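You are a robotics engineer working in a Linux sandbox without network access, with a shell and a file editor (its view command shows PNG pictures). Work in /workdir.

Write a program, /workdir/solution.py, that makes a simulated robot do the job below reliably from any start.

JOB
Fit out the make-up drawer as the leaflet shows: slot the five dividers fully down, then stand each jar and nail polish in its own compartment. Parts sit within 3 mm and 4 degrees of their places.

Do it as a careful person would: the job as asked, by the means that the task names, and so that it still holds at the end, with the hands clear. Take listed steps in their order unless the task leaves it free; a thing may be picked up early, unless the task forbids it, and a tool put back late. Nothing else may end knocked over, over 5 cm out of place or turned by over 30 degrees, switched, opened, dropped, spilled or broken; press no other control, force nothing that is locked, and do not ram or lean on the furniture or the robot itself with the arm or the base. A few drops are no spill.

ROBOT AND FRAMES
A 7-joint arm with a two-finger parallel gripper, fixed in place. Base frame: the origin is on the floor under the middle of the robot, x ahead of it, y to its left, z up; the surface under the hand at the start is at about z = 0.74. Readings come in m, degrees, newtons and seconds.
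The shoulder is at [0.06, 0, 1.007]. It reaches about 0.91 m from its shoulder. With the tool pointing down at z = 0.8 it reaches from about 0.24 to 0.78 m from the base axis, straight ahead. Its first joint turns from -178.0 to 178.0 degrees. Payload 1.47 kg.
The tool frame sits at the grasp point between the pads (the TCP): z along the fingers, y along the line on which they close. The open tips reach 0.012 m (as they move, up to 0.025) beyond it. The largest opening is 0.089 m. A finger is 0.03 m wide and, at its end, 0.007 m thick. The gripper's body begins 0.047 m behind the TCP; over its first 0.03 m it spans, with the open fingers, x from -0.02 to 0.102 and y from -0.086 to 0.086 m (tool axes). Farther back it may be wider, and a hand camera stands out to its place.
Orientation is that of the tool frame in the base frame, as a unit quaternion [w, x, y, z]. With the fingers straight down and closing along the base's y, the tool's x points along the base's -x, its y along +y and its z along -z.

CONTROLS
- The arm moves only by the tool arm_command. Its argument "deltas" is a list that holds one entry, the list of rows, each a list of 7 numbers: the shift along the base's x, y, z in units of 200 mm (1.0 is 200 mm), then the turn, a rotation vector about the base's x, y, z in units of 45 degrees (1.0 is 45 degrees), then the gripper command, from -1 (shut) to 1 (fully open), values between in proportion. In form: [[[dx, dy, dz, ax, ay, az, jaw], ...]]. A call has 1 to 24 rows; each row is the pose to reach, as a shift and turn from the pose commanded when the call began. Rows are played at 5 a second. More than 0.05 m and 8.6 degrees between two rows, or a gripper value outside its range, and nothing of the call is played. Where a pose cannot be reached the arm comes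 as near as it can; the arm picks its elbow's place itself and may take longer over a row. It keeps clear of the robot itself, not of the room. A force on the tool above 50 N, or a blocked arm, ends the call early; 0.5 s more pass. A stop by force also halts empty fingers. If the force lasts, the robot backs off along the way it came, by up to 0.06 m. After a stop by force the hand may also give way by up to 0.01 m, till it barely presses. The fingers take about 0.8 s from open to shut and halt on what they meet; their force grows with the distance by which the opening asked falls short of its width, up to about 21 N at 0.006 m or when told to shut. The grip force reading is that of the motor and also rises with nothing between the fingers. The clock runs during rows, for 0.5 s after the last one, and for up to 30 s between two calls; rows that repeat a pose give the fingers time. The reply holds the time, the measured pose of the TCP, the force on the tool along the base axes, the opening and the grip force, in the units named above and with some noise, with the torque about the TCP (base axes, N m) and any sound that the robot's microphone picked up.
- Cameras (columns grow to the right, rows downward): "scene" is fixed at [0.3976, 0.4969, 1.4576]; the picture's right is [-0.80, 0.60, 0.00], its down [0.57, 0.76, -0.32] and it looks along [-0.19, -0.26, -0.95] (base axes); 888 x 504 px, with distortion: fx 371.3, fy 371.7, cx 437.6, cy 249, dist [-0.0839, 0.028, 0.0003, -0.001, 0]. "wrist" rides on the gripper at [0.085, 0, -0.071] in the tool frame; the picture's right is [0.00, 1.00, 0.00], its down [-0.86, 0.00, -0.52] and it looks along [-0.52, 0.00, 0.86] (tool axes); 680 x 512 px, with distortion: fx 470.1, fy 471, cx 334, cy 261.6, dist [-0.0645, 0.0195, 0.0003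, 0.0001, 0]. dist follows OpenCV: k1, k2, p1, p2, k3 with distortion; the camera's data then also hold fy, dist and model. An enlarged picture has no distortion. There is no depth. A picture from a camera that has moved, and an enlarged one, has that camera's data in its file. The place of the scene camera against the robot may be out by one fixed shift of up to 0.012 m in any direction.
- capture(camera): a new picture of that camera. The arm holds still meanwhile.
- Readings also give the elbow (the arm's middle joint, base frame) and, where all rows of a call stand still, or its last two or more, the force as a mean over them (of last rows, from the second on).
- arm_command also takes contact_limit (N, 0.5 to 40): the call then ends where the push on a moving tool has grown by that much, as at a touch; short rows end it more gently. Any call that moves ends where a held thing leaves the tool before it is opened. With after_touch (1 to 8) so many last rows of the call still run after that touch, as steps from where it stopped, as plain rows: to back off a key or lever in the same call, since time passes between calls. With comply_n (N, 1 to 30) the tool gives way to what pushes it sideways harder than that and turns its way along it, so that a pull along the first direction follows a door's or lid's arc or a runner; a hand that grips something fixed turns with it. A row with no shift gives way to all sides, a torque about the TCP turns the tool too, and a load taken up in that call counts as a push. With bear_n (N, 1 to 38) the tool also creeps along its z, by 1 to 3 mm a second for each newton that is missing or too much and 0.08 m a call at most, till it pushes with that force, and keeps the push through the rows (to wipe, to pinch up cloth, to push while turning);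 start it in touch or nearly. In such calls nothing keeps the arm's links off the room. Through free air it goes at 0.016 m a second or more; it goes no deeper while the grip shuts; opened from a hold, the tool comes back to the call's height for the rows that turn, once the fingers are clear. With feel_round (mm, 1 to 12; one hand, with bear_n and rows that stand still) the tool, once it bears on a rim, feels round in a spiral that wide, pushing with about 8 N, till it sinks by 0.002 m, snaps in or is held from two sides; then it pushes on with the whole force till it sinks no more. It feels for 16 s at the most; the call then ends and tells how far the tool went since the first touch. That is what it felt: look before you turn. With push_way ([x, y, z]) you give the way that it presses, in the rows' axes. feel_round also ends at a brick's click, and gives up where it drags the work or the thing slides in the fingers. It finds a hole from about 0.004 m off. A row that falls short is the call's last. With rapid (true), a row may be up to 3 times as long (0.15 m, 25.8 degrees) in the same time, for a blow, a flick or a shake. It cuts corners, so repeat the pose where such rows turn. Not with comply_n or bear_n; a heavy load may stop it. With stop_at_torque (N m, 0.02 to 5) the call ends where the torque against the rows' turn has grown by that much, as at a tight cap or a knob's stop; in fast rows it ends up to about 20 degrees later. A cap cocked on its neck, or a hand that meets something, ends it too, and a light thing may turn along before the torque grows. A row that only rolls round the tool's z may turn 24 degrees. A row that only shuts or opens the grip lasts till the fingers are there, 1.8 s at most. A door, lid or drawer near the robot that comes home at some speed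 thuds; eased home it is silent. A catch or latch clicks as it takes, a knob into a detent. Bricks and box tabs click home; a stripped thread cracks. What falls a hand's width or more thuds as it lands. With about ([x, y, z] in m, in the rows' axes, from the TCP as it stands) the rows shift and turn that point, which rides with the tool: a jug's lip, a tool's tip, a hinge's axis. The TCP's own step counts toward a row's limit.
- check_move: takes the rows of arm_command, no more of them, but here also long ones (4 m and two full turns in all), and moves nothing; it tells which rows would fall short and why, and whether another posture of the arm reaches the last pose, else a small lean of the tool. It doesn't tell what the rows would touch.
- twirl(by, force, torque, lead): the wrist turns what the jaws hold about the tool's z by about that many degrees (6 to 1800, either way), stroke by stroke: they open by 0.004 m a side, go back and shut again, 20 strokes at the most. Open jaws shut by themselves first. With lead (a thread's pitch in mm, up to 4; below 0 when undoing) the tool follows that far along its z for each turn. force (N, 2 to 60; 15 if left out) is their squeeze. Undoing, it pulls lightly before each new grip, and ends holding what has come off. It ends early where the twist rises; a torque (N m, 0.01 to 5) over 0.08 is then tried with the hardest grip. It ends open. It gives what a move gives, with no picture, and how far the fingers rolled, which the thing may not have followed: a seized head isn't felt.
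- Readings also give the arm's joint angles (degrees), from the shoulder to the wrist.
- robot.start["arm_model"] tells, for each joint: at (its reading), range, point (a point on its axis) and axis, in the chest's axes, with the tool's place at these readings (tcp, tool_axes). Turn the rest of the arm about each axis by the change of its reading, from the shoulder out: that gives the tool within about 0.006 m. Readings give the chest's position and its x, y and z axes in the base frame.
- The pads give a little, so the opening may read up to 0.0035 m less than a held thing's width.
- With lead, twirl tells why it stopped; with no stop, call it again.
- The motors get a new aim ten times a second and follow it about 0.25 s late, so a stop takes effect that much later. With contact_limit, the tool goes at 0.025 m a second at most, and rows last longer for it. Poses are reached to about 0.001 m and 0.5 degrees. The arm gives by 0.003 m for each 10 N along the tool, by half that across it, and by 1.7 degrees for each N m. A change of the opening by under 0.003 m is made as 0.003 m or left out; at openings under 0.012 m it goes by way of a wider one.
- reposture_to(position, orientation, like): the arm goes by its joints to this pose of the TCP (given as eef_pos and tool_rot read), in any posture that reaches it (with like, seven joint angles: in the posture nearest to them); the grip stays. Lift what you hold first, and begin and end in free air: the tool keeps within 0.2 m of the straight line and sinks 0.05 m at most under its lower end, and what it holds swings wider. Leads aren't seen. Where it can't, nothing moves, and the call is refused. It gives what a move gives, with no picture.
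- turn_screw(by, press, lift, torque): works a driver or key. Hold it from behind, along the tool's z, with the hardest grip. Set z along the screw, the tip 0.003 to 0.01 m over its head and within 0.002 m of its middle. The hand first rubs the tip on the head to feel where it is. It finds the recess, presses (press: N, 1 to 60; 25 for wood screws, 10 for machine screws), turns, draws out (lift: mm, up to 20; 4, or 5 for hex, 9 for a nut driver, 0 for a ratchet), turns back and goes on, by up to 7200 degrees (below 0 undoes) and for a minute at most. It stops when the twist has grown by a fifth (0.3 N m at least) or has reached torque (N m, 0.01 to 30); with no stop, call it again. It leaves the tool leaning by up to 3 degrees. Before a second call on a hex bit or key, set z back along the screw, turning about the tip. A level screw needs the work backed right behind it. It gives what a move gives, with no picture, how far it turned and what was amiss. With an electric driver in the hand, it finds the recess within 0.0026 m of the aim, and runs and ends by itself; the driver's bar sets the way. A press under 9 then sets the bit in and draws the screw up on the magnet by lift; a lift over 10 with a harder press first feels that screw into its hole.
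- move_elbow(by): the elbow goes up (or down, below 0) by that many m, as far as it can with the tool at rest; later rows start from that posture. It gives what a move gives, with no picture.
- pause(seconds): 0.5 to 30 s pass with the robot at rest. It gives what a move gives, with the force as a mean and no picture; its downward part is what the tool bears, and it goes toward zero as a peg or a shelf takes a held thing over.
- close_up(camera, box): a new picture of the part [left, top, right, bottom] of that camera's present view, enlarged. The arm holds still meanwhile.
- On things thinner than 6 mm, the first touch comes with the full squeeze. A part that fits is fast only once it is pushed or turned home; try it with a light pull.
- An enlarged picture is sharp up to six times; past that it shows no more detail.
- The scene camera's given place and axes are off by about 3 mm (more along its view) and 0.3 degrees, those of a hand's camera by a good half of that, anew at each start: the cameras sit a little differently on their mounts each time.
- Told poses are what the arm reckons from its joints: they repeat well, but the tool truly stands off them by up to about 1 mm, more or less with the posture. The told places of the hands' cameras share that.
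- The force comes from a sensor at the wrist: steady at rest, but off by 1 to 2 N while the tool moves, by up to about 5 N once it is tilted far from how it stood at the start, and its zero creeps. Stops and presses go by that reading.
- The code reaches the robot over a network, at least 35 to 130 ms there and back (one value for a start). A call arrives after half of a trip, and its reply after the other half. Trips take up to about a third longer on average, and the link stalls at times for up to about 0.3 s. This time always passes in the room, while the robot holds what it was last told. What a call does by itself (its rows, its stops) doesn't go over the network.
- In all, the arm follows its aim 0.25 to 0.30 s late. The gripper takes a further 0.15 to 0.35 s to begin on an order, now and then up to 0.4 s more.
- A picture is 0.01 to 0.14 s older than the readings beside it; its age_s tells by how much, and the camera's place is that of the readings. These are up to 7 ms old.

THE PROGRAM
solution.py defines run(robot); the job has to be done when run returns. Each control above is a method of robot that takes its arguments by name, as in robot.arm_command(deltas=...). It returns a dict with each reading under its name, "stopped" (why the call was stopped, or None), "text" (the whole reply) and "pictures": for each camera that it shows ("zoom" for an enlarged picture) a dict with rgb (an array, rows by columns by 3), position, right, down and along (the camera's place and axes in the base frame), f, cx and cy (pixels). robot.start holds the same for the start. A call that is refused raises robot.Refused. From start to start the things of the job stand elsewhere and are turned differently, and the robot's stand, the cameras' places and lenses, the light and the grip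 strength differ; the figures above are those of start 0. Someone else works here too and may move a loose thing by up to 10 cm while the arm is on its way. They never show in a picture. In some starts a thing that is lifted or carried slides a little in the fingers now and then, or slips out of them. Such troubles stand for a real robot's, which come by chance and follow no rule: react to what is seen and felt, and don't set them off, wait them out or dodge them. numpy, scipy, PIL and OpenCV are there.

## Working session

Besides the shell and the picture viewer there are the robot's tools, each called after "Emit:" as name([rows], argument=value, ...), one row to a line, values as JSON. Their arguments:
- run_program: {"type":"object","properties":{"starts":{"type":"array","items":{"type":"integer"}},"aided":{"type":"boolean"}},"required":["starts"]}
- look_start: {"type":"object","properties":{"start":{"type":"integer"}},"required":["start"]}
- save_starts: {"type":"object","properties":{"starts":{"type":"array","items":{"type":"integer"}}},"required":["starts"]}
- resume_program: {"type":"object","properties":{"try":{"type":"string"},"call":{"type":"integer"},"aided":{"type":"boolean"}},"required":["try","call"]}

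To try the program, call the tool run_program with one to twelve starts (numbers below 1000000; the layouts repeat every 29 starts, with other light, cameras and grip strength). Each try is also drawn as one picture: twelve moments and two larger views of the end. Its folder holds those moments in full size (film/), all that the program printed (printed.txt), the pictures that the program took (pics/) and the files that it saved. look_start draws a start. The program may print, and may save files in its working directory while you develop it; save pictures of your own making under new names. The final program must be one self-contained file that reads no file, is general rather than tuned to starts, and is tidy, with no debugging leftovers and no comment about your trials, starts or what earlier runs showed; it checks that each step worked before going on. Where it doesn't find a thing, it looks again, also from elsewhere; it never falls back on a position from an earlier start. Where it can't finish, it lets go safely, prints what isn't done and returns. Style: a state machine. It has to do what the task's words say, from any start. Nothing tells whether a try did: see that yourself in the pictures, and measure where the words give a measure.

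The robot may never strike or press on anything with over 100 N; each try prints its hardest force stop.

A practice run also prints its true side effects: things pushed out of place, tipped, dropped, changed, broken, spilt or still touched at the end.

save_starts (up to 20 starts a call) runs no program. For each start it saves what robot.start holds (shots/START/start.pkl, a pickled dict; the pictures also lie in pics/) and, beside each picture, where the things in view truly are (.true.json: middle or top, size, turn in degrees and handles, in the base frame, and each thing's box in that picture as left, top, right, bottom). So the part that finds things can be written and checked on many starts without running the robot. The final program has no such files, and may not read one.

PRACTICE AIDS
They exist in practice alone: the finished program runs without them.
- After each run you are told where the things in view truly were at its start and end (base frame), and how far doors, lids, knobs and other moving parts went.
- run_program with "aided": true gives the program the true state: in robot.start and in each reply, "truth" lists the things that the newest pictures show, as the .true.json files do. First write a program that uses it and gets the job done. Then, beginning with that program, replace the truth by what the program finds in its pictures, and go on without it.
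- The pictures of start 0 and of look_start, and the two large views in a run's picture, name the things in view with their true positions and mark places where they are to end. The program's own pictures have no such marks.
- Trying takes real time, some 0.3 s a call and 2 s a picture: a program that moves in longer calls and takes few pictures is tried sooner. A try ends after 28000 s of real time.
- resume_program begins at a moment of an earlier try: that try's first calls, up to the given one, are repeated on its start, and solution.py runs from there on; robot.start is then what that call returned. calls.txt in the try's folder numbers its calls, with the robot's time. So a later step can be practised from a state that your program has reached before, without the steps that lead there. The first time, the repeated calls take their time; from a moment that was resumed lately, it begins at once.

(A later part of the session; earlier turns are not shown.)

```bash
cd /workdir; ls; ls dev dev/src; wc -l dev/src/*; cat dev/build.sh
```

```text
__pycache__
dev
pics
runs
shots
solution.py
start0
dev:
a1.py
a2.py
a3.py
a4.py
a5.py
a6.py
a7.py
a8.py
b1.py
b10.py
b11.py
b2.py
b3.py
b4.py
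b5.py
b6.py
b7.py
b8.py
b9.py
build.sh
c1.py
c2.py
c3.py
c4.py
c5.py
c6.py
c7.py
c8.py
cases.py
data.py
dv.py
ev.py
kin0.py
lg.sh
lib0.py
lr.sh
m0.png
m1.png
m2.png
m3.png
m4.png
meas.py
mont.py
rect.py
sol.py
src
src_old
src_old2
src_old3
src_old4
t1.py
t2.py
t3.py
t4.py
t5.py
t6.py
vis0.py
wrap.py
x1.py
x2.py
x3.py
x4.py
x5.py
xb.sh
xdrop.py

dev/src:
p1_base.py
p2_vision.py
p3_find.py
p4_arm.py
p5_plan.py
p6_slot.py
p7_job.py
   267 dev/src/p1_base.py
   379 dev/src/p2_vision.py
   244 dev/src/p3_find.py
   283 dev/src/p4_arm.py
   314 dev/src/p5_plan.py
    77 dev/src/p6_slot.py
   595 dev/src/p7_job.py
  2159 total
#!/bin/bash
# build.sh [dev]: join the parts; with "dev" add the logging wrapper
cd /workdir
cat dev/src/p*.py > dev/sol.py
cp dev/sol.py solution.py
if [ -n "$1" ]; then cat dev/wrap.py >> solution.py; fi
if [ -n "$2" ]; then cat "$2" >> solution.py; fi
python3 -m py_compile solution.py
```

```bash
cd /workdir; cat dev/src/p1_base.py dev/src/p4_arm.py
```

```text
"""Fit out the make-up drawer: five dividers, then the jars, then the nail polishes.

Everything is found by fitting models of the parts to pictures. The job is a state
machine (class Job); each state checks its result and names the state that follows.
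Lengths are in metres, angles in radians, poses are 4 x 4 matrices in the base frame.
"""
from dataclasses import dataclass, field, replace
from functools import cached_property, lru_cache
from itertools import combinations, islice, product

import cv2
import numpy as np
from scipy.optimize import least_squares, linear_sum_assignment
from scipy.spatial.transform import Rotation

DEG = np.pi / 180
UP = np.array([0.0, 0.0, 1.0])


# ---------------------------------------------------------------- geometry

def unit(v):
    v = np.asarray(v, float)
    return v / np.maximum(np.linalg.norm(v, axis=-1, keepdims=True), 1e-12)


def wrap(angle):
    return (angle + np.pi) % (2 * np.pi) - np.pi


def turn(vector):
    return cv2.Rodrigues(np.asarray(vector, float))[0]


def turn_vector(matrix):
    return Rotation.from_matrix(matrix).as_rotvec()


def make_pose(place=(0, 0, 0), axes=np.eye(3)):
    pose = np.eye(4)
    pose[:3, :3], pose[:3, 3] = axes, place
    return pose


def level_pose(place, yaw):
    return make_pose(place, turn(UP * yaw))


def axes_from(x, z):
    """Axes with the given z, and with x as near as it can be to the given one."""
    z = unit(z)
    x = unit(x - z * (np.asarray(x) @ z))
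    return np.column_stack([x, np.cross(z, x), z])


def apply(pose, points):
    return np.asarray(points, float) @ pose[:3, :3].T + pose[:3, 3]


def invert(pose):
    return make_pose(-pose[:3, :3].T @ pose[:3, 3], pose[:3, :3].T)


def nudge(pose, change):
    """The pose shifted by change[:3] and turned by change[3:], in its own axes."""
    return pose @ make_pose(change[:3], turn(change[3:]))


def shifted(pose, shift):
    return make_pose(pose[:3, 3] + shift, pose[:3, :3])


HALF_TURN = level_pose((0, 0, 0), np.pi)
EITHER_WAY = (np.eye(4), HALF_TURN)
UPSIDE_DOWN = make_pose(axes=turn((np.pi, 0, 0)))


def yaw_of(pose):
    return np.arctan2(pose[1, 0], pose[0, 0])


def tilt_of(pose):
    return np.arccos(np.clip(pose[2, 2], -1, 1))


def gap(a, b):
    """Distance and angle between two poses."""
    return (np.linalg.norm(a[:3, 3] - b[:3, 3]),
            np.linalg.norm(turn_vector(a[:3, :3].T @ b[:3, :3])))


def heading(yaw):
    return np.array([np.cos(yaw), np.sin(yaw), 0.0])


# ---------------------------------------------------------------- the parts

TABLE_Z = 0.740
BOARD_Z = 0.749
BOARD_HALF = (0.350, 0.180)

# The drawer's frame: under the middle of its inside, x to the right, y to the back.
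INSIDE_HALF = (0.132, 0.097)
WALL, LINER, SLOT = 0.012, 0.004, 0.005
FLOOR_TOP, LINER_TOP, WALL_TOP, FRONT_TOP = 0.006, 0.050, 0.068, 0.078
SLOTS_X = (-0.065, 0.0, 0.065)
SLOTS_Y = (-0.032, 0.032)
COMPARTMENTS = list(product((-0.0975, -0.0325, 0.0325, 0.0975), (-0.0635, 0.0, 0.0635)))

DIVIDER_LENGTH = {'long': 0.263, 'short': 0.193}
DIVIDER_HEIGHT, DIVIDER_THICK, CHAMFER = 0.040, 0.004, 0.002
NOTCHES = {'long': (1, SLOTS_X), 'short': (-1, SLOTS_Y)}  # from above, from below
RACK = (('long', -0.325), ('long', -0.291),
        ('short', -0.257), ('short', -0.223), ('short', -0.189))

# Turned things: rings (height, radius) of the coloured body, then of the black cap.
SHAPES = {'jar': (((0.0, 0.0238), (0.001, 0.0245), (0.055, 0.0245), (0.056, 0.0235)),),
          'nail polish': (((0.0005, 0.0176), (0.0015, 0.0179), (0.0255, 0.0179), (0.032, 0.009)),
                          ((0.032, 0.0081), (0.060, 0.0081), (0.061, 0.0073)))}
GLOSS = {'jar': 0.0, 'nail polish': 0.0008}  # how near its outline a body shows no colour
GROOVE_Z = 0.037
ITEMS = (('pink', 'jar'), ('yellow', 'jar'), ('blue', 'jar'),
         ('teal', 'nail polish'), ('purple', 'nail polish'), ('red', 'nail polish'))

WHITE, WOOD, GREEN, OTHER = range(4)


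@dataclass(eq=False)
class Body:
    """A rigid thing made of boxes: rows of low corner, high corner and material."""
    boxes: np.ndarray
    pose: np.ndarray

    def at(self, pose):
        return replace(self, pose=pose)

    def hit(self, eye, rays):
        """How far each ray goes until it meets the thing, and the material there."""
        origin, local = apply(invert(self.pose), eye), rays @ self.pose[:3, :3]
        inverse = 1 / np.where(abs(local) < 1e-9, 1e-9, local)[:, None]
        a, b = (self.boxes[:, :3] - origin) * inverse, (self.boxes[:, 3:6] - origin) * inverse
        enter, leave = np.minimum(a, b).max(2), np.maximum(a, b).min(2)
        enter[(enter > leave) | (enter < 0)] = np.inf
        return enter.min(1), self.boxes[enter.argmin(1), 6]

    def distance(self, points):
        """The least distance of some points from the thing."""
        local = apply(invert(self.pose), points)
        apart = np.maximum(self.boxes[:, :3] - local.max(0), local.min(0) - self.boxes[:, 3:6]).max(1)
        boxes = self.boxes[apart <= max(0.03, apart.min())]
        beyond = np.maximum(boxes[:, :3] - local[:, None], local[:, None] - boxes[:, 3:6])
        return (np.linalg.norm(np.maximum(beyond, 0), axis=2) + np.minimum(beyond.max(2), 0)).min()


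@dataclass(eq=False)
class Turned:
    """A jar or a nail polish. Its frame lies in the middle of its foot, with z along its axis."""
    colour: str
    kind: str
    pose: np.ndarray

    def at(self, pose):
        return replace(self, pose=pose)

    @property
    def cylinders(self):
        """Low end, high end and radius of the body and of the cap."""
        return [(rings[0][0], rings[-1][0], rings[1][1]) for rings in SHAPES[self.kind]]

    @property
    def middle(self):
        return apply(self.pose, UP * self.cylinders[0][1] / 2)

    def hit(self, eye, rays):
        origin, local = apply(invert(self.pose), eye), rays @ self.pose[:3, :3] + 1e-9
        slope = (local[:, :2] ** 2).sum(1)
        nearest = -(local[:, :2] @ origin[:2]) / slope
        distance = np.full(len(rays), np.inf)
        for low, high, radius in self.cylinders:
            square = nearest ** 2 - (origin[:2] @ origin[:2] - (radius + 0.002) ** 2) / slope
            half = np.sqrt(np.maximum(square, 0))
            ends = np.sort((np.array([[low], [high + 0.002]]) - origin[2]) / local[:, 2], axis=0)
            enter, leave = np.maximum(nearest - half, ends[0]), np.minimum(nearest + half, ends[1])
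            distance = np.minimum(distance, np.where((enter < leave) & (enter > 0), enter, np.inf))
        return distance, np.full(len(rays), OTHER)

    def distance(self, points):
        x, y, z = apply(invert(self.pose), points).T
        beyond = np.array([(np.hypot(x, y) - radius, np.maximum(low - z, z - high))
                           for low, high, radius in self.cylinders])
        return (np.linalg.norm(np.maximum(beyond, 0), axis=1) + np.minimum(beyond.max(1), 0)).min()


@lru_cache(maxsize=None)
def ring_points(rings, count=48):
    return np.array([radius * heading(angle) + z * UP for z, radius in rings
                     for angle in np.arange(count) * 2 * np.pi / count])


def corners(low, high):
    return np.array(list(product(*zip(low, high))), float)


def box_skin(low, high, spacing):
    lines = [np.linspace(a, b, max(2, int(np.ceil((b - a) / spacing)) + 1)) for a, b in zip(low, high)]
    points = np.array(list(product(*lines)))
    return points[(np.isclose(points, low) | np.isclose(points, high)).any(1)]


def drawer_boxes():
    a, b = INSIDE_HALF
    boxes = [(-a, -b, 0, a, b, FLOOR_TOP, WHITE),
             (-a - WALL, -b, 0, -a, b + WALL, WALL_TOP, WHITE),
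             (a, -b, 0, a + WALL, b + WALL, WALL_TOP, WHITE),
             (-a, b, 0, a, b + WALL, WALL_TOP, WHITE),
             (-0.152, -b - WALL, 0, 0.152, -b, FRONT_TOP, WHITE),
             (-0.013, -b - WALL - 0.025, 0.026, 0.013, -b - WALL, 0.052, OTHER)]
    for y, (x0, x1) in product((-b, b - LINER), between_slots(a, SLOTS_X)):
        boxes.append((x0, y, FLOOR_TOP, x1, y + LINER, LINER_TOP, WOOD))
    for x, (y0, y1) in product((-a, a - LINER), between_slots(b, SLOTS_Y)):
        boxes.append((x, y0, FLOOR_TOP, x + LINER, y1, LINER_TOP, WOOD))
    return np.array(boxes)


def between_slots(half, slots):
    ends = [-half] + [s + side * SLOT / 2 for s in slots for side in (-1, 1)] + [half]
    return list(zip(ends[::2], ends[1::2]))


def divider_boxes(kind):
    """A divider about its middle, with x along it and z up."""
    a, t, h = DIVIDER_LENGTH[kind] / 2, DIVIDER_THICK / 2, DIVIDER_HEIGHT / 2
    way, slots = NOTCHES[kind]
    spans = [(-a + CHAMFER, a - CHAMFER, 0, -h), (-a, a, 0, -h + CHAMFER)]
    for x0, x1 in between_slots(a, slots):
        spans += [(x0, x1, 0, h - CHAMFER), (x0 + CHAMFER, x1 - CHAMFER, 0, h)]
    return np.array([(x0, -t, min(way * z0, way * z1), x1, t, max(way * z0, way * z1), WOOD)
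                     for x0, x1, z0, z1 in spans])


def board_boxes():
    a, b = BOARD_HALF
    boxes = [(-a, -b, TABLE_Z - BOARD_Z, a, b, 0, GREEN)]
    for (kind, x), side in product(RACK, (-1, 1)):
        y = side * (DIVIDER_LENGTH[kind] / 2 - 0.034)
        boxes.append((x - 0.009, y - 0.009, 0, x + 0.009, y + 0.009, 0.014, OTHER))
    return np.array(boxes)


def rack_pose(x):
    """Where a divider stands in its rack, in the board's frame."""
    return level_pose((x, 0, DIVIDER_HEIGHT / 2), np.pi / 2)


def slot_poses(kind):
    """Where the dividers of a kind belong, in the drawer's frame."""
    z = FLOOR_TOP + DIVIDER_HEIGHT / 2
    if kind == 'long':
        return [level_pose((0, y, z), 0) for y in SLOTS_Y]
    return [level_pose((x, 0, z), np.pi / 2) for x in SLOTS_X]


def placed_boxes(boxes, pose):
    """Boxes carried over by a pose that turns them by right angles."""
    a, b = apply(pose, boxes[:, :3]), apply(pose, boxes[:, 3:6])
    return np.column_stack([np.minimum(a, b), np.maximum(a, b), boxes[:, 6]])


# ---------------------------------------------------------------- the hand and what is in its way

FULL_OPENING = 0.0887
CAMERA_PLACE = np.array([0.085, 0.0, -0.071])
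CAMERA_WAY = unit([-0.52, 0.0, 0.86])
PAD_HALF, PAD_LENGTH = 0.0155, 0.038


def tip_reach(opening):
    """How far the finger tips lie beyond the TCP; the fingers ride on 55 mm links."""
    return np.sqrt(0.055 ** 2 - (0.0355 - (FULL_OPENING - opening) / 2) ** 2) - 0.030


def finger_boxes(opening):
    """Pad and back rib of the finger on the tool's +y side."""
    y, tip = opening / 2, tip_reach(opening)
    return [((-PAD_HALF, y, tip - PAD_LENGTH), (PAD_HALF, y + 0.007, tip)),
            ((-0.012, y + 0.007, tip - 0.052), (0.012, y + 0.0135, tip - 0.008))]


@lru_cache(maxsize=None)
def hand_points(opening):
    """Points on the skin of the hand, in the tool's frame."""
    finger = np.vstack([box_skin(low, high, 0.007) for low, high in finger_boxes(opening)])
    joint = np.array([0, opening / 2 + 0.016, tip_reach(opening) - 0.044])
    knuckle = np.array([0, 0.055 + 0.385 * opening, -0.039 - 0.28 * opening])
    link = np.vstack([np.linspace(joint + (x, 0, 0), knuckle + (x / 2, 0, 0), 6) for x in (-0.015, 0, 0.015)]
                     + [np.linspace(knuckle, (0, 0.052, -0.090), 4)])
    camera = box_skin((-0.014, -0.014, -0.026), (0.014, 0.014, 0.002), 0.014)
    rest = [link, link * (1, -1, 1),
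            box_skin((-0.024, -0.050, -0.075), (0.024, 0.050, -0.047), 0.013),
            box_skin((-0.034, -0.050, -0.160), (0.034, 0.050, -0.085), 0.025),
            box_skin((-0.057, -0.017, -0.122), (-0.034, 0.017, -0.080), 0.017),
            box_skin((-0.042, -0.048, -0.290), (0.042, 0.048, -0.185), 0.035),
            np.linspace((0.035, 0, -0.117), (0.075, 0, -0.088), 4),
            apply(make_pose(CAMERA_PLACE, axes_from((1, 0, 0), CAMERA_WAY)), camera)]
    return np.vstack([finger, finger * (1, -1, 1), *rest])


def clearance(tool, opening, things):
    """The least distance of the hand from the things and from the table."""
    points = apply(tool, hand_points(round(opening, 3)))
    least = points[:, 2].min() - TABLE_Z
    for thing in things:
        if least > -0.003:
            least = min(least, thing.distance(points))
    return least


def camera_aim(target, distance, yaw, lean=0.0):
    """The tool pose that puts the target in the middle of the hand's picture.

    The camera stands on the side `yaw`; `lean` swings the fingers toward that side,
    and at 31 degrees the camera looks straight down."""
    axes = axes_from(heading(yaw), heading(yaw) * np.sin(lean) - UP * np.cos(lean))
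    return make_pose(target - axes @ (CAMERA_WAY * distance + CAMERA_PLACE), axes)


# ---------------------------------------------------------------- the arm

class Trouble(Exception):
    """A step did not work."""


class Kinematics:
    """The arm's joints, for planning postures with the elbow up."""
    BEND = (36 * DEG, 168 * DEG)

    def __init__(self, start):
        model, chest = start['arm_model'], np.array(start['chest position'])
        self.rest = np.radians(model['at'])
        self.limits = np.radians(model['range']) + (4 * DEG, -4 * DEG)
        self.limits[3] = self.BEND
        self.pivots, self.axes = np.array(model['point']) + chest, unit(model['axis'])
        self.tool = make_pose(np.array(model['tcp']) + chest, np.transpose(model['tool_axes']))
        self.shoulder = self.pivots[0]

    def forward(self, joints):
        frame, axes, pivots = np.eye(4), [], []
        for axis, pivot, angle in zip(self.axes, self.pivots, joints - self.rest):
            axes.append(frame[:3, :3] @ axis)
            pivots.append(apply(frame, pivot))
            spin = turn(axis * angle)
            frame = frame @ make_pose(pivot - spin @ pivot, spin)
        return frame @ self.tool, np.array(axes), np.array(pivots)

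    def polar(self, pose):
        """A tool pose as azimuth, radius, height, spin about the tool and two parts of lean."""
        x, y = pose[:2, 3] - self.shoulder[:2]
        azimuth = np.arctan2(y, x)
        axes = turn(-UP * azimuth) @ pose[:3, :3]
        lean = unit(np.cross(-UP, axes[:, 2])) * np.arccos(np.clip(-axes[2, 2], -1, 1))
        return np.array([azimuth, np.hypot(x, y), pose[2, 3], yaw_of(turn(-lean) @ axes), *lean[:2]])

    def from_polar(self, values):
        azimuth, radius, z, spin, *lean = values
        axes = turn(UP * azimuth) @ turn([*lean, 0]) @ axes_from(heading(spin), -UP)
        return make_pose(self.shoulder * (1, 1, 0) + radius * heading(azimuth) + z * UP, axes)

    def solve(self, pose):
        """Joint angles for a tool pose, or None if it is out of comfortable reach."""
        azimuth, _, _, spin, _, _ = self.polar(pose)
        joints = np.array([azimuth, 0.3, 0.0, 1.6, 0.0, 1.1, -spin])
        last = np.inf
        for count in range(40):
            tool, axes, pivots = self.forward(joints)
            error = np.concatenate([pose[:3, 3] - tool[:3, 3],
                                    0.3 * cv2.Rodrigues(pose[:3, :3] @ tool[:3, :3].T)[0][:, 0]])
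            size = np.linalg.norm(error)
            if size < 3e-4:
                return joints
            if count > 6 and size > 0.97 * last:
                break
            last = size
            jacobian = np.vstack([np.cross(axes, tool[:3, 3] - pivots).T, 0.3 * axes.T])
            jacobian[:, 2] = 0
            change = jacobian.T @ np.linalg.solve(jacobian @ jacobian.T + 1e-4 * np.eye(6), error)
            joints = np.clip(joints + change * min(1, 0.5 / abs(change).max()), *self.limits.T)
        return None

    def reaches(self, *poses):
        return all(self.solve(pose) is not None for pose in poses)


class Arm:
    """Moves, grips and pictures. `aim` is the pose that was commanded last."""
    TRAVEL_Z = 0.93

    def __init__(self, robot):
        self.robot, self.reading = robot, robot.start
        self.kinematics = Kinematics(robot.start)
        self.aim = self.pose
        self.asked = 0.0 if robot.start['finger_force'] > 8 else self.opening
        self.mounting = np.zeros(6)
        self.free_radius = 0.62

    @property
    def pose(self):
        w, x, y, z = self.reading['tool_rot']
        return make_pose(self.reading['eef_pos'], Rotation.from_quat([x, y, z, w]).as_matrix())

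    @property
    def opening(self):
        return self.reading['gripper_width']

    @property
    def holding(self):
        return self.asked == 0 and self.opening > 0.0015

    @property
    def wrench(self):
        return np.array([self.reading['force'], self.reading['torque']])

    def play(self, path, **options):
        """Go through the poses of a path. Returns why the arm stopped early, or None."""
        jaw = float(np.clip(2 * self.asked / FULL_OPENING - 1, -1, 1))
        for first in range(0, len(path), 20):
            part = path[first:first + 20]
            rows = [[*((pose[:3, 3] - self.aim[:3, 3]) / 0.2),
                     *(turn_vector(pose[:3, :3] @ self.aim[:3, :3].T) / (45 * DEG)), jaw] for pose in part]
            self.reading = self.robot.arm_command(deltas=[np.array(rows).tolist()], **options)
            self.aim = part[-1]
            if self.reading['stopped']:
                self.aim = self.pose
                return self.reading['stopped']
        return None

    def stands_at(self, pose):
        distance, angle = gap(self.pose, pose)
        return distance < 0.004 and angle < 2 * DEG

    def follow(self, path):
        """Go through free air, and make sure of the arrival."""
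        stop = self.play(path)
        if not stop and not self.stands_at(path[-1]):
            self.aim = self.pose
            if np.linalg.norm(self.wrench[0]) < 6:
                stop = self.play(self.line(path[-1], 0.02) + [path[-1]])
        if stop or not self.stands_at(path[-1]):
            self.aim = self.pose
            raise Trouble(stop or 'the arm fell short')

    def line(self, goal, step):
        distance, angle = gap(self.aim, goal)
        count = int(np.ceil(max(distance / step, angle / min(7 * DEG, 6 * step), 1)))
        spin = turn_vector(goal[:3, :3] @ self.aim[:3, :3].T)
        return [make_pose(self.aim[:3, 3] + (goal[:3, 3] - self.aim[:3, 3]) * share,
                          turn(spin * share) @ self.aim[:3, :3])
                for share in np.arange(1, count + 1) / count]

    def move(self, goal, step=0.025):
        """Go straight to a pose through free air."""
        if max(gap(self.aim, goal)) > 1e-4:
            self.follow(self.line(goal, step) + [goal])

    def settle(self, goal):
        """Go slowly to a pose and stand there for a steady reading of the force."""
        stop = self.play(self.line(goal, 0.003) + [goal] * 2)
        if stop:
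            raise Trouble(stop)

    def true_up(self, goal):
        """Go to a pose, then take out what the arm misses it by."""
        self.move(goal, 0.01)
        self.aim = self.pose
        self.settle(goal)

    def feel(self, goal, limit, step=0.003):
        """Go straight to a pose, but stop at a touch. Returns True if it touched."""
        stop = self.play(self.line(goal, step) + [goal], contact_limit=limit)
        if stop and 'left the tool' in stop:
            raise Trouble(stop)
        return bool(stop)

    def swing(self, goal):
        """Go round the shoulder, keeping the last joint within its range."""
        a, b = self.kinematics.polar(self.aim), self.kinematics.polar(goal)
        b[0] = a[0] + wrap(b[0] - a[0])
        fine = [self.kinematics.from_polar(a + (b - a) * share) for share in np.linspace(0, 1, 41)]
        distance, angle = np.array([gap(p, q) for p, q in zip(fine, fine[1:])]).max(0) * 40
        count = int(np.ceil(1.4 * max(distance / 0.035, angle / (8 * DEG), 0.5)))
        eased = np.arange(1, count + 1) / count
        eased -= 0.39 * np.sin(2 * np.pi * eased) / (2 * np.pi)
        self.follow([self.kinematics.from_polar(a + (b - a) * share) for share in eased] + [goal])

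    def raised(self, pose, z, radius=np.inf):
        """The pose lifted to a height, and drawn in to a radius or as far as reach demands."""
        lifted = shifted(pose, UP * max(0.0, z - pose[2, 3]))
        inward = unit(-pose[:3, 3] * (1, 1, 0))
        least = max(0.0, np.hypot(*pose[:2, 3]) - radius - max(0.0, lifted[2, 3] - self.TRAVEL_Z) / 2)
        options = (shifted(lifted, inward * (least + d)) for d in np.arange(0, 0.15, 0.01))
        return next((option for option in options if self.kinematics.reaches(option)), lifted)

    def travel(self, goal, height=TRAVEL_Z):
        """Take the hand to a pose by way of free air, with the elbow up."""
        above = self.raised(goal, height, self.free_radius)
        joints = self.kinematics.solve(above)
        if joints is None:
            raise Trouble('a pose is out of reach')
        self.move(self.raised(self.aim, height), 0.035)
        self.move(self.raised(self.aim, height, self.free_radius), 0.035)
        x, y, z, w = Rotation.from_matrix(above[:3, :3]).as_quat().tolist()
        try:
            self.reading = self.robot.reposture_to(position=above[:3, 3].tolist(), orientation=[w, x, y, z],
                                                   like=np.degrees(joints).tolist())
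        except self.robot.Refused:
            self.swing(above)
        if self.reading['stopped'] or not self.stands_at(above):
            self.aim = self.pose
            raise Trouble(self.reading['stopped'] or 'the arm fell short')
        self.aim = above
        self.move(self.raised(goal, height), 0.02)
        self.move(goal)

    def carry(self, goal, z, overhang):
        """Take a held thing, which sticks out by `overhang`, to a pose by way of the height z."""
        self.move(self.raised(self.aim, z), 0.015)
        self.move(self.raised(self.aim, z, self.free_radius - overhang))
        self.swing(self.raised(goal, z, self.free_radius - overhang))
        self.move(self.raised(goal, z))
        self.move(goal, 0.015)

    def grip(self, opening):
        if abs(opening - self.asked) > 1e-4:
            self.asked = opening
            self.play([self.aim])

    def view(self, camera='wrist'):
        view = View(self.robot.capture(camera=camera)['pictures'][camera])
        if camera == 'wrist':
            view.correct(self.mounting)
            for (low, high), side in product(finger_boxes(self.opening), (1, -1)):
                view.hide(apply(self.pose, corners(np.subtract(low, 0.001), np.add(high, 0.001)) * (1, side, 1)))
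        return view

    def close_up(self, view, points):
        """An enlarged picture of the part of the hand's present view that holds some points."""
        pixels = np.clip(view.project(points) - View.BORDER, 0, np.array(view.size) - 2 * View.BORDER - 1)
        box = np.concatenate([pixels.min(0), pixels.max(0)]).astype(int).tolist()
        zoom = View(self.robot.close_up(camera='wrist', box=box)['pictures']['zoom'])
        zoom.pose = view.pose @ invert(view.told) @ zoom.told
        return zoom
```

```bash
cd /workdir; cat dev/src/p5_plan.py dev/src/p6_slot.py
```

```text
# ---------------------------------------------------------------- planning how to take and set down

@dataclass
class Grasp:
    """The tool's pose in a part's frame, the width between the pads, and the clearance worth giving up for a better one."""
    tool: np.ndarray
    width: float
    dislike: float = 0.0


@dataclass
class Move:
    """An item's way to `target`. It is round, so one hold is two grasps: one there and one here."""
    taking: Grasp
    opening: float
    setting: Grasp
    target: np.ndarray
    final: bool
    slight: bool


RELEASE = 0.005
PITCHES = (0, 12, -12, 24, -24, -36, -45, 36, 45, -54, 54, -66, 66, -78, 78, -90, 90, -105, 105, 120, 135, 144)


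def pad_grasp(anchor, width, pitch, inset, offset=0.0):
    """The pads meet the anchor point `inset` behind their tips and `offset` beside their middle."""
    axes = axes_from((np.cos(pitch), 0, np.sin(pitch)), (np.sin(pitch), 0, -np.cos(pitch)))
    return Grasp(make_pose(anchor - axes @ (offset, 0, tip_reach(width) - inset), axes), width)


def item_grasps(item, final):
    """Ways to hold an item, the most upright first. In the drawer it is held by its lid or cap."""
    low, high, radius = item.cylinders[-1]
    pitches = np.array(PITCHES) * DEG
    if item.kind != 'jar':
        for pitch in pitches:
            inset = 0.008 if abs(pitch) < 30 * DEG else 0.005
            height = low + 0.005 + inset * abs(np.cos(pitch)) + PAD_HALF * abs(np.sin(pitch))
            yield pad_grasp(UP * height, 2 * radius, pitch, inset)
    elif final:
        for pitch, depth, offset in product(pitches[:3], (0.008, 0.005), (0, 0.0075, -0.0075, 0.011, -0.011)):
            yield pad_grasp(UP * (high - depth), 2 * radius, pitch, 0.005, offset)
    if not final:
        _, high, radius = item.cylinders[0]
        for inset, pitch in product((0.008, 0.003), pitches):
            yield pad_grasp(UP * high * (0.45 + 0.25 * np.cos(pitch)), 2 * radius, pitch, inset)


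def backed(tool, distance):
    return shifted(tool, -tool[:3, 2] * distance)


def stand_off(tool):
    """The pose from which the tool closes in along its fingers."""
    return backed(tool, -0.05 / tool[2, 2])


def spins(pose, grasp):
    """The grasp turned about the axis of an item at a pose, in all ways that keep the hand above it."""
    for angle in np.arange(0, 360, 15 if abs(pose[2, 2]) > 0.5 else 7.5) * DEG:
        spun = replace(grasp, tool=level_pose((0, 0, 0), angle) @ grasp.tool)
        axes = (pose @ spun.tool)[:3, :3]
        if axes[2, 2] < -np.cos(56 * DEG) and abs(axes[2, 1]) < 0.45:
            yield spun


class Planner:
    """Finds a grasp that suits both the place where an item is and a place where it can go.

    After failures it prefers other choices."""

    def __init__(self, kinematics, item, things, board, failures):
        self.kinematics, self.item, self.things, self.board = kinematics, item, things, board
        self.whims, self.boldness = np.random.default_rng(failures), min(failures, 3)
        self.clutter = Body(np.array([(0.38, -1, -0.01, 1, 1, 0.04, OTHER),
                                      (-1, -1, -0.01, -0.37, 1, 0.055, OTHER)]), board.pose)

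    def room(self, tool, opening):
        """Clearance; all but the fingers also stays over whatever may lie beyond the board's ends."""
        skin = hand_points(round(opening, 3))
        above = self.clutter.distance(apply(tool, skin[skin[:, 2] < -0.04]))
        return min(clearance(tool, opening, self.things), above)

    def strain(self, tool):
        """A small penalty for a turned wrist, a roll and leaning inward, in units of clearance."""
        values = self.kinematics.polar(tool)
        whim = 0.0005 * self.boldness * self.whims.random()
        return 0.0003 * abs(values[3]) + 0.002 * values[5] + 0.015 * abs(tool[2, 1]) + whim

    def best(self, options, need):
        """Of options (room, dislike, tool, grasp), the best grasp with enough room and in reach."""
        for room, _, tool, grasp in sorted(options, key=lambda o: self.strain(o[2]) - o[0] + o[1]):
            if room >= need and self.kinematics.reaches(tool, stand_off(tool), shifted(tool, UP * 0.07)):
                return grasp
        return None

    def taking(self, grasp, need):
        """The grasp's best turn at the item, and the widest opening that there is room for."""
        for play in (0.022, 0.012, RELEASE):
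            opening, spare, options = grasp.width + play, (play - RELEASE) / 8, []
            for spun in spins(self.item.pose, grasp):
                tool = self.item.pose @ spun.tool
                room = min(0.01, self.room(tool, grasp.width))
                for distance in (0, 0.015, 0.03, 0.05):
                    if room >= need:
                        room = min(room, self.room(backed(tool, distance), opening) - spare)
                options.append((room, 0.0, tool, spun))
            spun = self.best(options, need)
            if spun:
                return spun, opening
        return None

    def setting(self, grasp, target, need, taken, stiffness):
        """The grasp's best turn at a target; `stiffness` weighs against turning the hand on the way."""
        options = []
        for spun in spins(target, grasp):
            tool = target @ spun.tool
            room = min(0.008, *(self.room(shifted(tool, UP * d), grasp.width + RELEASE) for d in (0, 0.012)))
            options.append((room, stiffness * gap(tool, self.item.pose @ taken.tool)[1], tool, spun))
        return self.best(options, need)

    def plan(self, targets, final, need):
        slight = final and gap(self.item.pose, targets[0])[0] < 0.012
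        for grasp in item_grasps(self.item, final):
            if any(next(spins(target, grasp), None) for target in targets):
                taken = self.taking(grasp, need)
                for target in targets if taken else ():
                    setting = self.setting(grasp, target, need if final else 0.004, taken[0], 0.02 if slight else 0.0003)
                    if setting:
                        return Move(*taken, setting, target, final, slight)
        return None

    def free_spots(self):
        """Clear places on the board, the roomiest and nearest first."""
        rated = []
        for x, y in product(np.arange(-0.30, 0.301, 0.025), np.arange(-0.125, 0.126, 0.025)):
            spot = apply(self.board.pose, (x, y, 0))
            rim = (spot + UP * 0.035)[None]
            room = min(thing.distance(rim) for thing in self.things if thing is not self.board)
            if room > 0.055 and self.board.distance(rim) > 0.034 and 0.44 < np.hypot(*spot[:2]) < 0.66:
                effort = 0.1 * np.linalg.norm(spot - self.item.middle) + 0.3 * abs(np.hypot(*spot[:2]) - 0.52)
                rated.append((effort - min(room, 0.09) + 0.02 * self.boldness * self.whims.random(), spot))
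        spots = []
        for _, spot in sorted(rated, key=lambda r: r[0]):
            if all(np.linalg.norm(spot - other) > 0.06 for other in spots):
                spots.append(spot)
        return spots[:4]

    def lying_places(self, spots, standing):
        """Poses for the item on its side, top toward the robot, from which it can be stood up."""
        _, length, radius = self.item.cylinders[0]
        for swing, spot in product((45 * DEG, -45 * DEG, 0, 90 * DEG, -90 * DEG), spots):
            axis = -heading(np.arctan2(spot[1], spot[0]) + swing)
            pose = make_pose(spot + UP * radius - axis * length / 2, axes_from(UP, axis))
            if Planner(self.kinematics, self.item.at(pose), self.things, self.board, 0).plan(standing, False, 0.002):
                yield pose

    def next_move(self, place):
        """Straight to its place; else upright onto a free spot; else laid there."""
        upright = tilt_of(self.item.pose) < 2 * DEG
        move = upright and (self.plan([place], True, 0.0015) or self.plan([place], True, 0.0))
        spots = [] if move else self.free_spots()
        standing = [make_pose(spot) for spot in spots]
        for need in (0.0015, 0.0, -0.002):
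            move = (move or self.plan(standing, False, need)
                    or self.plan(list(islice(self.lying_places(spots, standing), 3)), False, need))
        if not move:
            raise Trouble('there is no way to take it')
        return move


# ---------------------------------------------------------------- planning how to right a fallen divider

@dataclass
class Meeting:
    """The open hand comes in to `entry` and shuts at `tool`. On the way between, it tips the divider up."""
    entry: np.ndarray
    tool: np.ndarray
    opening: float


@dataclass
class Rescue:
    """A fallen divider's way to `target`, where it stands or from where it can be stood up."""
    grasp: Grasp
    taking: Meeting
    setting: Meeting
    target: np.ndarray


LEANS = np.array((0, 14, -14, 28, -28)) * DEG


def grasp_places(kind):
    """Places along a divider, leans toward its ends, and the hand's two ways round, with their dislike."""
    places = np.linspace(-0.485, 0.485, 13) * DIVIDER_LENGTH[kind]
    for x, lean, spin in product(places, LEANS, EITHER_WAY):
        yield x, lean, spin, 0.04 * abs(x) + 0.006 * abs(lean)


def face_grasps(kind, bite):
    """Ways to hold a divider by its faces, so far below its upper edge."""
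    for x, lean, spin, dislike in grasp_places(kind):
        grasp = pad_grasp(np.array([x, 0, DIVIDER_HEIGHT / 2 - bite]), DIVIDER_THICK, lean, 0.0)
        yield Grasp(grasp.tool @ spin, DIVIDER_THICK, dislike)


def edge_grasps(kind, inset):
    """Ways to pinch a divider across its height, from the side of its +y face."""
    for (x, lean, spin, dislike), roll in product(grasp_places(kind), (0, 20 * DEG, -20 * DEG)):
        width = DIVIDER_HEIGHT * np.cos(roll) + DIVIDER_THICK * abs(np.sin(roll))
        grasp = pad_grasp(np.array([x, 0, 0]), width, lean, inset + DIVIDER_HEIGHT / 2 * abs(np.sin(roll)))
        yield Grasp(make_pose(axes=turn((roll - np.pi / 2, 0, 0))) @ grasp.tool @ spin, width,
                    dislike + 0.004 * abs(roll))


def meetings(pose, grasp):
    """How the hand can come to a grasp of a divider at a pose. One that lies flat is tipped up on its far edge."""
    if grasp.width > DIVIDER_THICK:
        yield from (Meeting(pose @ grasp.tool, pose @ grasp.tool, grasp.width + play) for play in (0.012, 0.006))
        return
    x, _, z = apply(grasp.tool, UP * tip_reach(grasp.width))
    edge, bite = make_pose(UP * DIVIDER_HEIGHT / 2), DIVIDER_HEIGHT / 2 - z
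    for angle in np.array((0, 15, 28, 40) if abs(x) < 0.035 else (0, 15)) * DEG:
        tipped = pose @ invert(edge) @ make_pose(axes=turn((-np.sign(pose[2, 1]) * angle, 0, 0))) @ edge
        drop = apply(pose @ edge, (x, 0, -bite / 2 / np.cos(angle))) - apply(tipped @ edge, (x, 0, -bite / 2))
        opening = DIVIDER_THICK / np.cos(angle) + bite * np.tan(angle) + 0.008
        yield Meeting(shifted(tipped @ grasp.tool, drop), tipped @ grasp.tool, opening)


def corner_rests(kind):
    """Poses flat across a back corner of the drawer, the upper edge toward its inside, in its frame."""
    span = DIVIDER_LENGTH[kind] - 0.06
    for angle, side in product((45 * DEG, 32 * DEG, 58 * DEG), (-1, 1)):
        middle = np.add(INSIDE_HALF, WALL / 2) - span / 2 * heading(angle)[:2]
        inward = (-side * np.sin(angle), -np.cos(angle), 0)
        yield make_pose((side * middle[0], middle[1], WALL_TOP + DIVIDER_THICK / 2),
                        axes_from(np.cross(UP, inward), inward))


class RescuePlanner(Planner):
    """Finds a way to stand a fallen divider up, to lay it where that can be done, or to push it free."""
    DEEP, SHALLOW, STROKE = 0.017, 0.010, 0.04

    def open_room(self, meeting, grasp):
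        """The clearance of a meeting; none if the hand would lie too flat."""
        room = 0.006 if meeting.tool[2, 2] < -np.cos(56 * DEG) else -1.0
        stages = [(backed(meeting.entry, distance), meeting.opening) for distance in (0, 0.015, 0.03, 0.05)]
        for tool, opening in stages + [(meeting.tool, meeting.opening), (meeting.tool, grasp.width)]:
            if room >= 0:
                room = min(room, self.room(tool, opening))
        return room

    def options(self, poses, grasps, need):
        """The grasps at these poses that have room and are in reach, the best first, with how to meet them."""
        rated = []
        for pose, grasp in product(poses, grasps):
            for meeting in meetings(pose, grasp):
                room = self.open_room(meeting, grasp)
                if room >= need:
                    rated.append((grasp.dislike + 0.2 * self.strain(meeting.tool) - room / 2, pose, grasp, meeting))
                    break
        for _, pose, grasp, meeting in sorted(rated, key=lambda r: r[0]):
            if self.kinematics.reaches(meeting.tool, stand_off(meeting.entry), shifted(meeting.tool, UP * 0.07)):
                yield pose, grasp, meeting

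    def way(self, pose, grasps, targets, need):
        targets = [target @ spin for target, spin in product(targets, EITHER_WAY)]
        for _, grasp, taking in self.options([pose], grasps, need):
            for target, _, setting in self.options(targets, [grasp], 0.002):
                return Rescue(grasp, taking, setting, target)
        return None

    def next_rescue(self, kind, stands, drawer):
        """By its upper edge to a stand; else across its height, or by its lower edge, to a rest."""
        pose = self.item.pose if self.item.pose[2, 1] > 0 else self.item.pose @ HALF_TURN
        middles = [grasp for grasp in face_grasps(kind, self.DEEP) if grasp.dislike < 0.0001]
        rests = [rest for rest in drawer.pose @ list(corner_rests(kind)) if self.way(rest, middles, stands, 0.002)]
        for need, bite, inset in ((0.002, self.DEEP, 0.005), (0.001, self.SHALLOW, 0.003), (0.0003, self.SHALLOW, 0.001)):
            ways = [(pose, face_grasps(kind, bite), stands), (pose, edge_grasps(kind, inset), rests),
                    (pose @ UPSIDE_DOWN, face_grasps(kind, bite), rests)]
            first = max(0, self.boldness - 1)
            for way in ways[first:] + ways[:first]:
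                rescue = self.way(*way, need)
                if rescue:
                    return rescue
        return None

    def next_push(self, kind):
        """Where the shut fingers begin and end a push on one end, so that the other end comes to stick out."""
        pose, half, rated = self.item.pose, DIVIDER_LENGTH[kind] / 2, []
        for side, z, aside in product((-1, 1), np.linspace(-0.017, 0.017, 5), (0, -0.004, 0.004)):
            way = unit(-side * pose[:3, 0] * (1, 1, 0))
            ahead = apply(pose, (-side * half, 0, 0)) + way * np.linspace(0.01, self.STROKE, 7)[:, None]
            if (abs(apply(invert(self.board.pose), ahead[-1])[1]) > BOARD_HALF[1] + 0.02
                    or min(thing.distance(ahead) for thing in self.things) < -0.002):
                continue
            touch = apply(pose, (side * half, 0, z)) + np.cross(UP, way) * aside
            touch[2] = max(touch[2] - 0.004, BOARD_Z + 0.0015)
            for lean, spin in product(LEANS, EITHER_WAY):
                tool = pad_grasp(np.zeros(3), 0.0, lean, 0.0).tool @ spin
                tool = make_pose(touch - way * (PAD_HALF + 0.01), axes_from(way, UP)) @ tool
                path = [shifted(tool, way * distance) for distance in np.linspace(0, self.STROKE + 0.01, 4)]
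                room = min(0.004, *(self.room(stage, 0.0) for stage in path))
                if room > 0.001 and clearance(tool, 0.0, [self.item]) > 0.001:
                    dislike = 0.01 * abs(lean) + 0.1 * abs(z) + 0.3 * abs(aside) + 0.004 * way @ unit(touch)
                    rated.append((dislike + self.strain(tool) - room, tool, path[-1]))
        for _, start, end in sorted(rated, key=lambda r: r[0]):
            if self.kinematics.reaches(start, end, shifted(start, UP * 0.06)):
                return start, end
        raise Trouble('there is no way to take a fallen divider')


# ---------------------------------------------------------------- feeling a divider into its slots

HOVER = 0.09


def dead_band(value, width):
    return np.sign(value) * np.maximum(abs(value) - width, 0)


class Slotting:
    """Lowers a held divider in short steps, giving way to side forces and backing off from snags."""
    NEAR_SEAT, MOST_SNAGS = 0.022, 16

    def __init__(self, arm, hold, seat, length):
        self.arm, self.grasp, self.seat, self.half = arm, invert(hold), seat, length / 2
        self.height, self.drag, self.sweep, self.zero = HOVER - 0.002, 0.0, 0.0007, None

    @property
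    def tool(self):
        return shifted(self.seat @ self.grasp, UP * self.height)

    def sense(self, rise):
        """Rise or sink, then read force and torque at the middle of the divider's lower edge."""
        self.height += rise
        self.arm.settle(self.tool)
        force, torque = (self.arm.wrench - self.zero) @ self.seat[:3, :3]
        torque += np.cross(self.grasp[:3, 3] + UP * DIVIDER_HEIGHT / 2, force)
        note('h', self.height * 1e3, force.round(1), torque.round(2))
        return force, torque

    def comply(self, force, torque):
        give = np.clip(0.0003 * dead_band(force[:2], 0.5), -0.0012, 0.0012)
        self.seat = nudge(self.seat, [*give, 0, 0, 0, 0.0003 * dead_band(torque[2], 0.05) / self.half ** 2])

    def clear_snag(self, force, torque):
        """Lift a little. Drag on the way up means that it is wedged; else the push tells where to go."""
        eased, eased_torque = self.sense(0.003)
        self.drag, push = max(0.0, -eased[2]), force - eased
        if self.drag > 0.6:
            mean_torque = (torque + eased_torque) / 2
            self.comply((force + eased) / 2, mean_torque)
            change = [0, 0, 0, 0, 0.5 * DEG * np.sign(dead_band(mean_torque[1], 0.04)), 0]
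        else:
            # The arm gives slantwise, so a flat touch by itself pushes the tool toward the shoulder.
            outward = unit(self.seat[:3, 3] * (1, 1, 0)) @ self.seat[:3, :2]
            shift = 0.0008 * np.sign(dead_band(push[:2] + 0.25 * push[2] * outward, max(0.45, 0.35 * push[2])))
            away = np.sign(dead_band(torque[1] - eased_torque[1], 0.06))
            if self.height > LINER_TOP + 0.003 and away:
                shift[0] = away * (0.0008 if shift[0] * away > 0 else 0.0015)
            elif not shift.any() and push[2] > 1.8:
                shift[1], self.sweep = self.sweep, -self.sweep - 0.0007 * np.sign(self.sweep)
            elif not shift.any():
                self.drag = push[2]
            change = [*shift, 0, 0, 0, 0]
        note('SNAG', self.drag, np.array(change))
        self.seat = nudge(self.seat, change)
        self.arm.settle(self.tool)

    def lower(self):
        """Go down to the floor. Returns how far over its seat the divider seems to have stopped."""
        self.arm.true_up(self.tool)
        self.zero, snags, first = self.arm.wrench, 0, self.seat
        while self.height > -0.012 and snags < self.MOST_SNAGS and gap(self.seat, first)[0] < 0.008:
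            force, torque = self.sense(-0.0025 if self.height > self.NEAR_SEAT else -0.0035)
            if self.height > self.NEAR_SEAT and force[2] > self.drag + 0.9:
                snags += 1
                self.clear_snag(force, torque)
            elif force[2] > 7:
                self.height = self.arm.pose[2, 3] - (self.seat @ self.grasp)[2, 3]
                self.arm.settle(self.tool)
                note('seated', self.height * 1e3, snags, (invert(first) @ self.seat)[:3, 3] * 1e3)
                return self.height
            else:
                self.comply(force, torque)
        raise Trouble('the divider does not go in')
```

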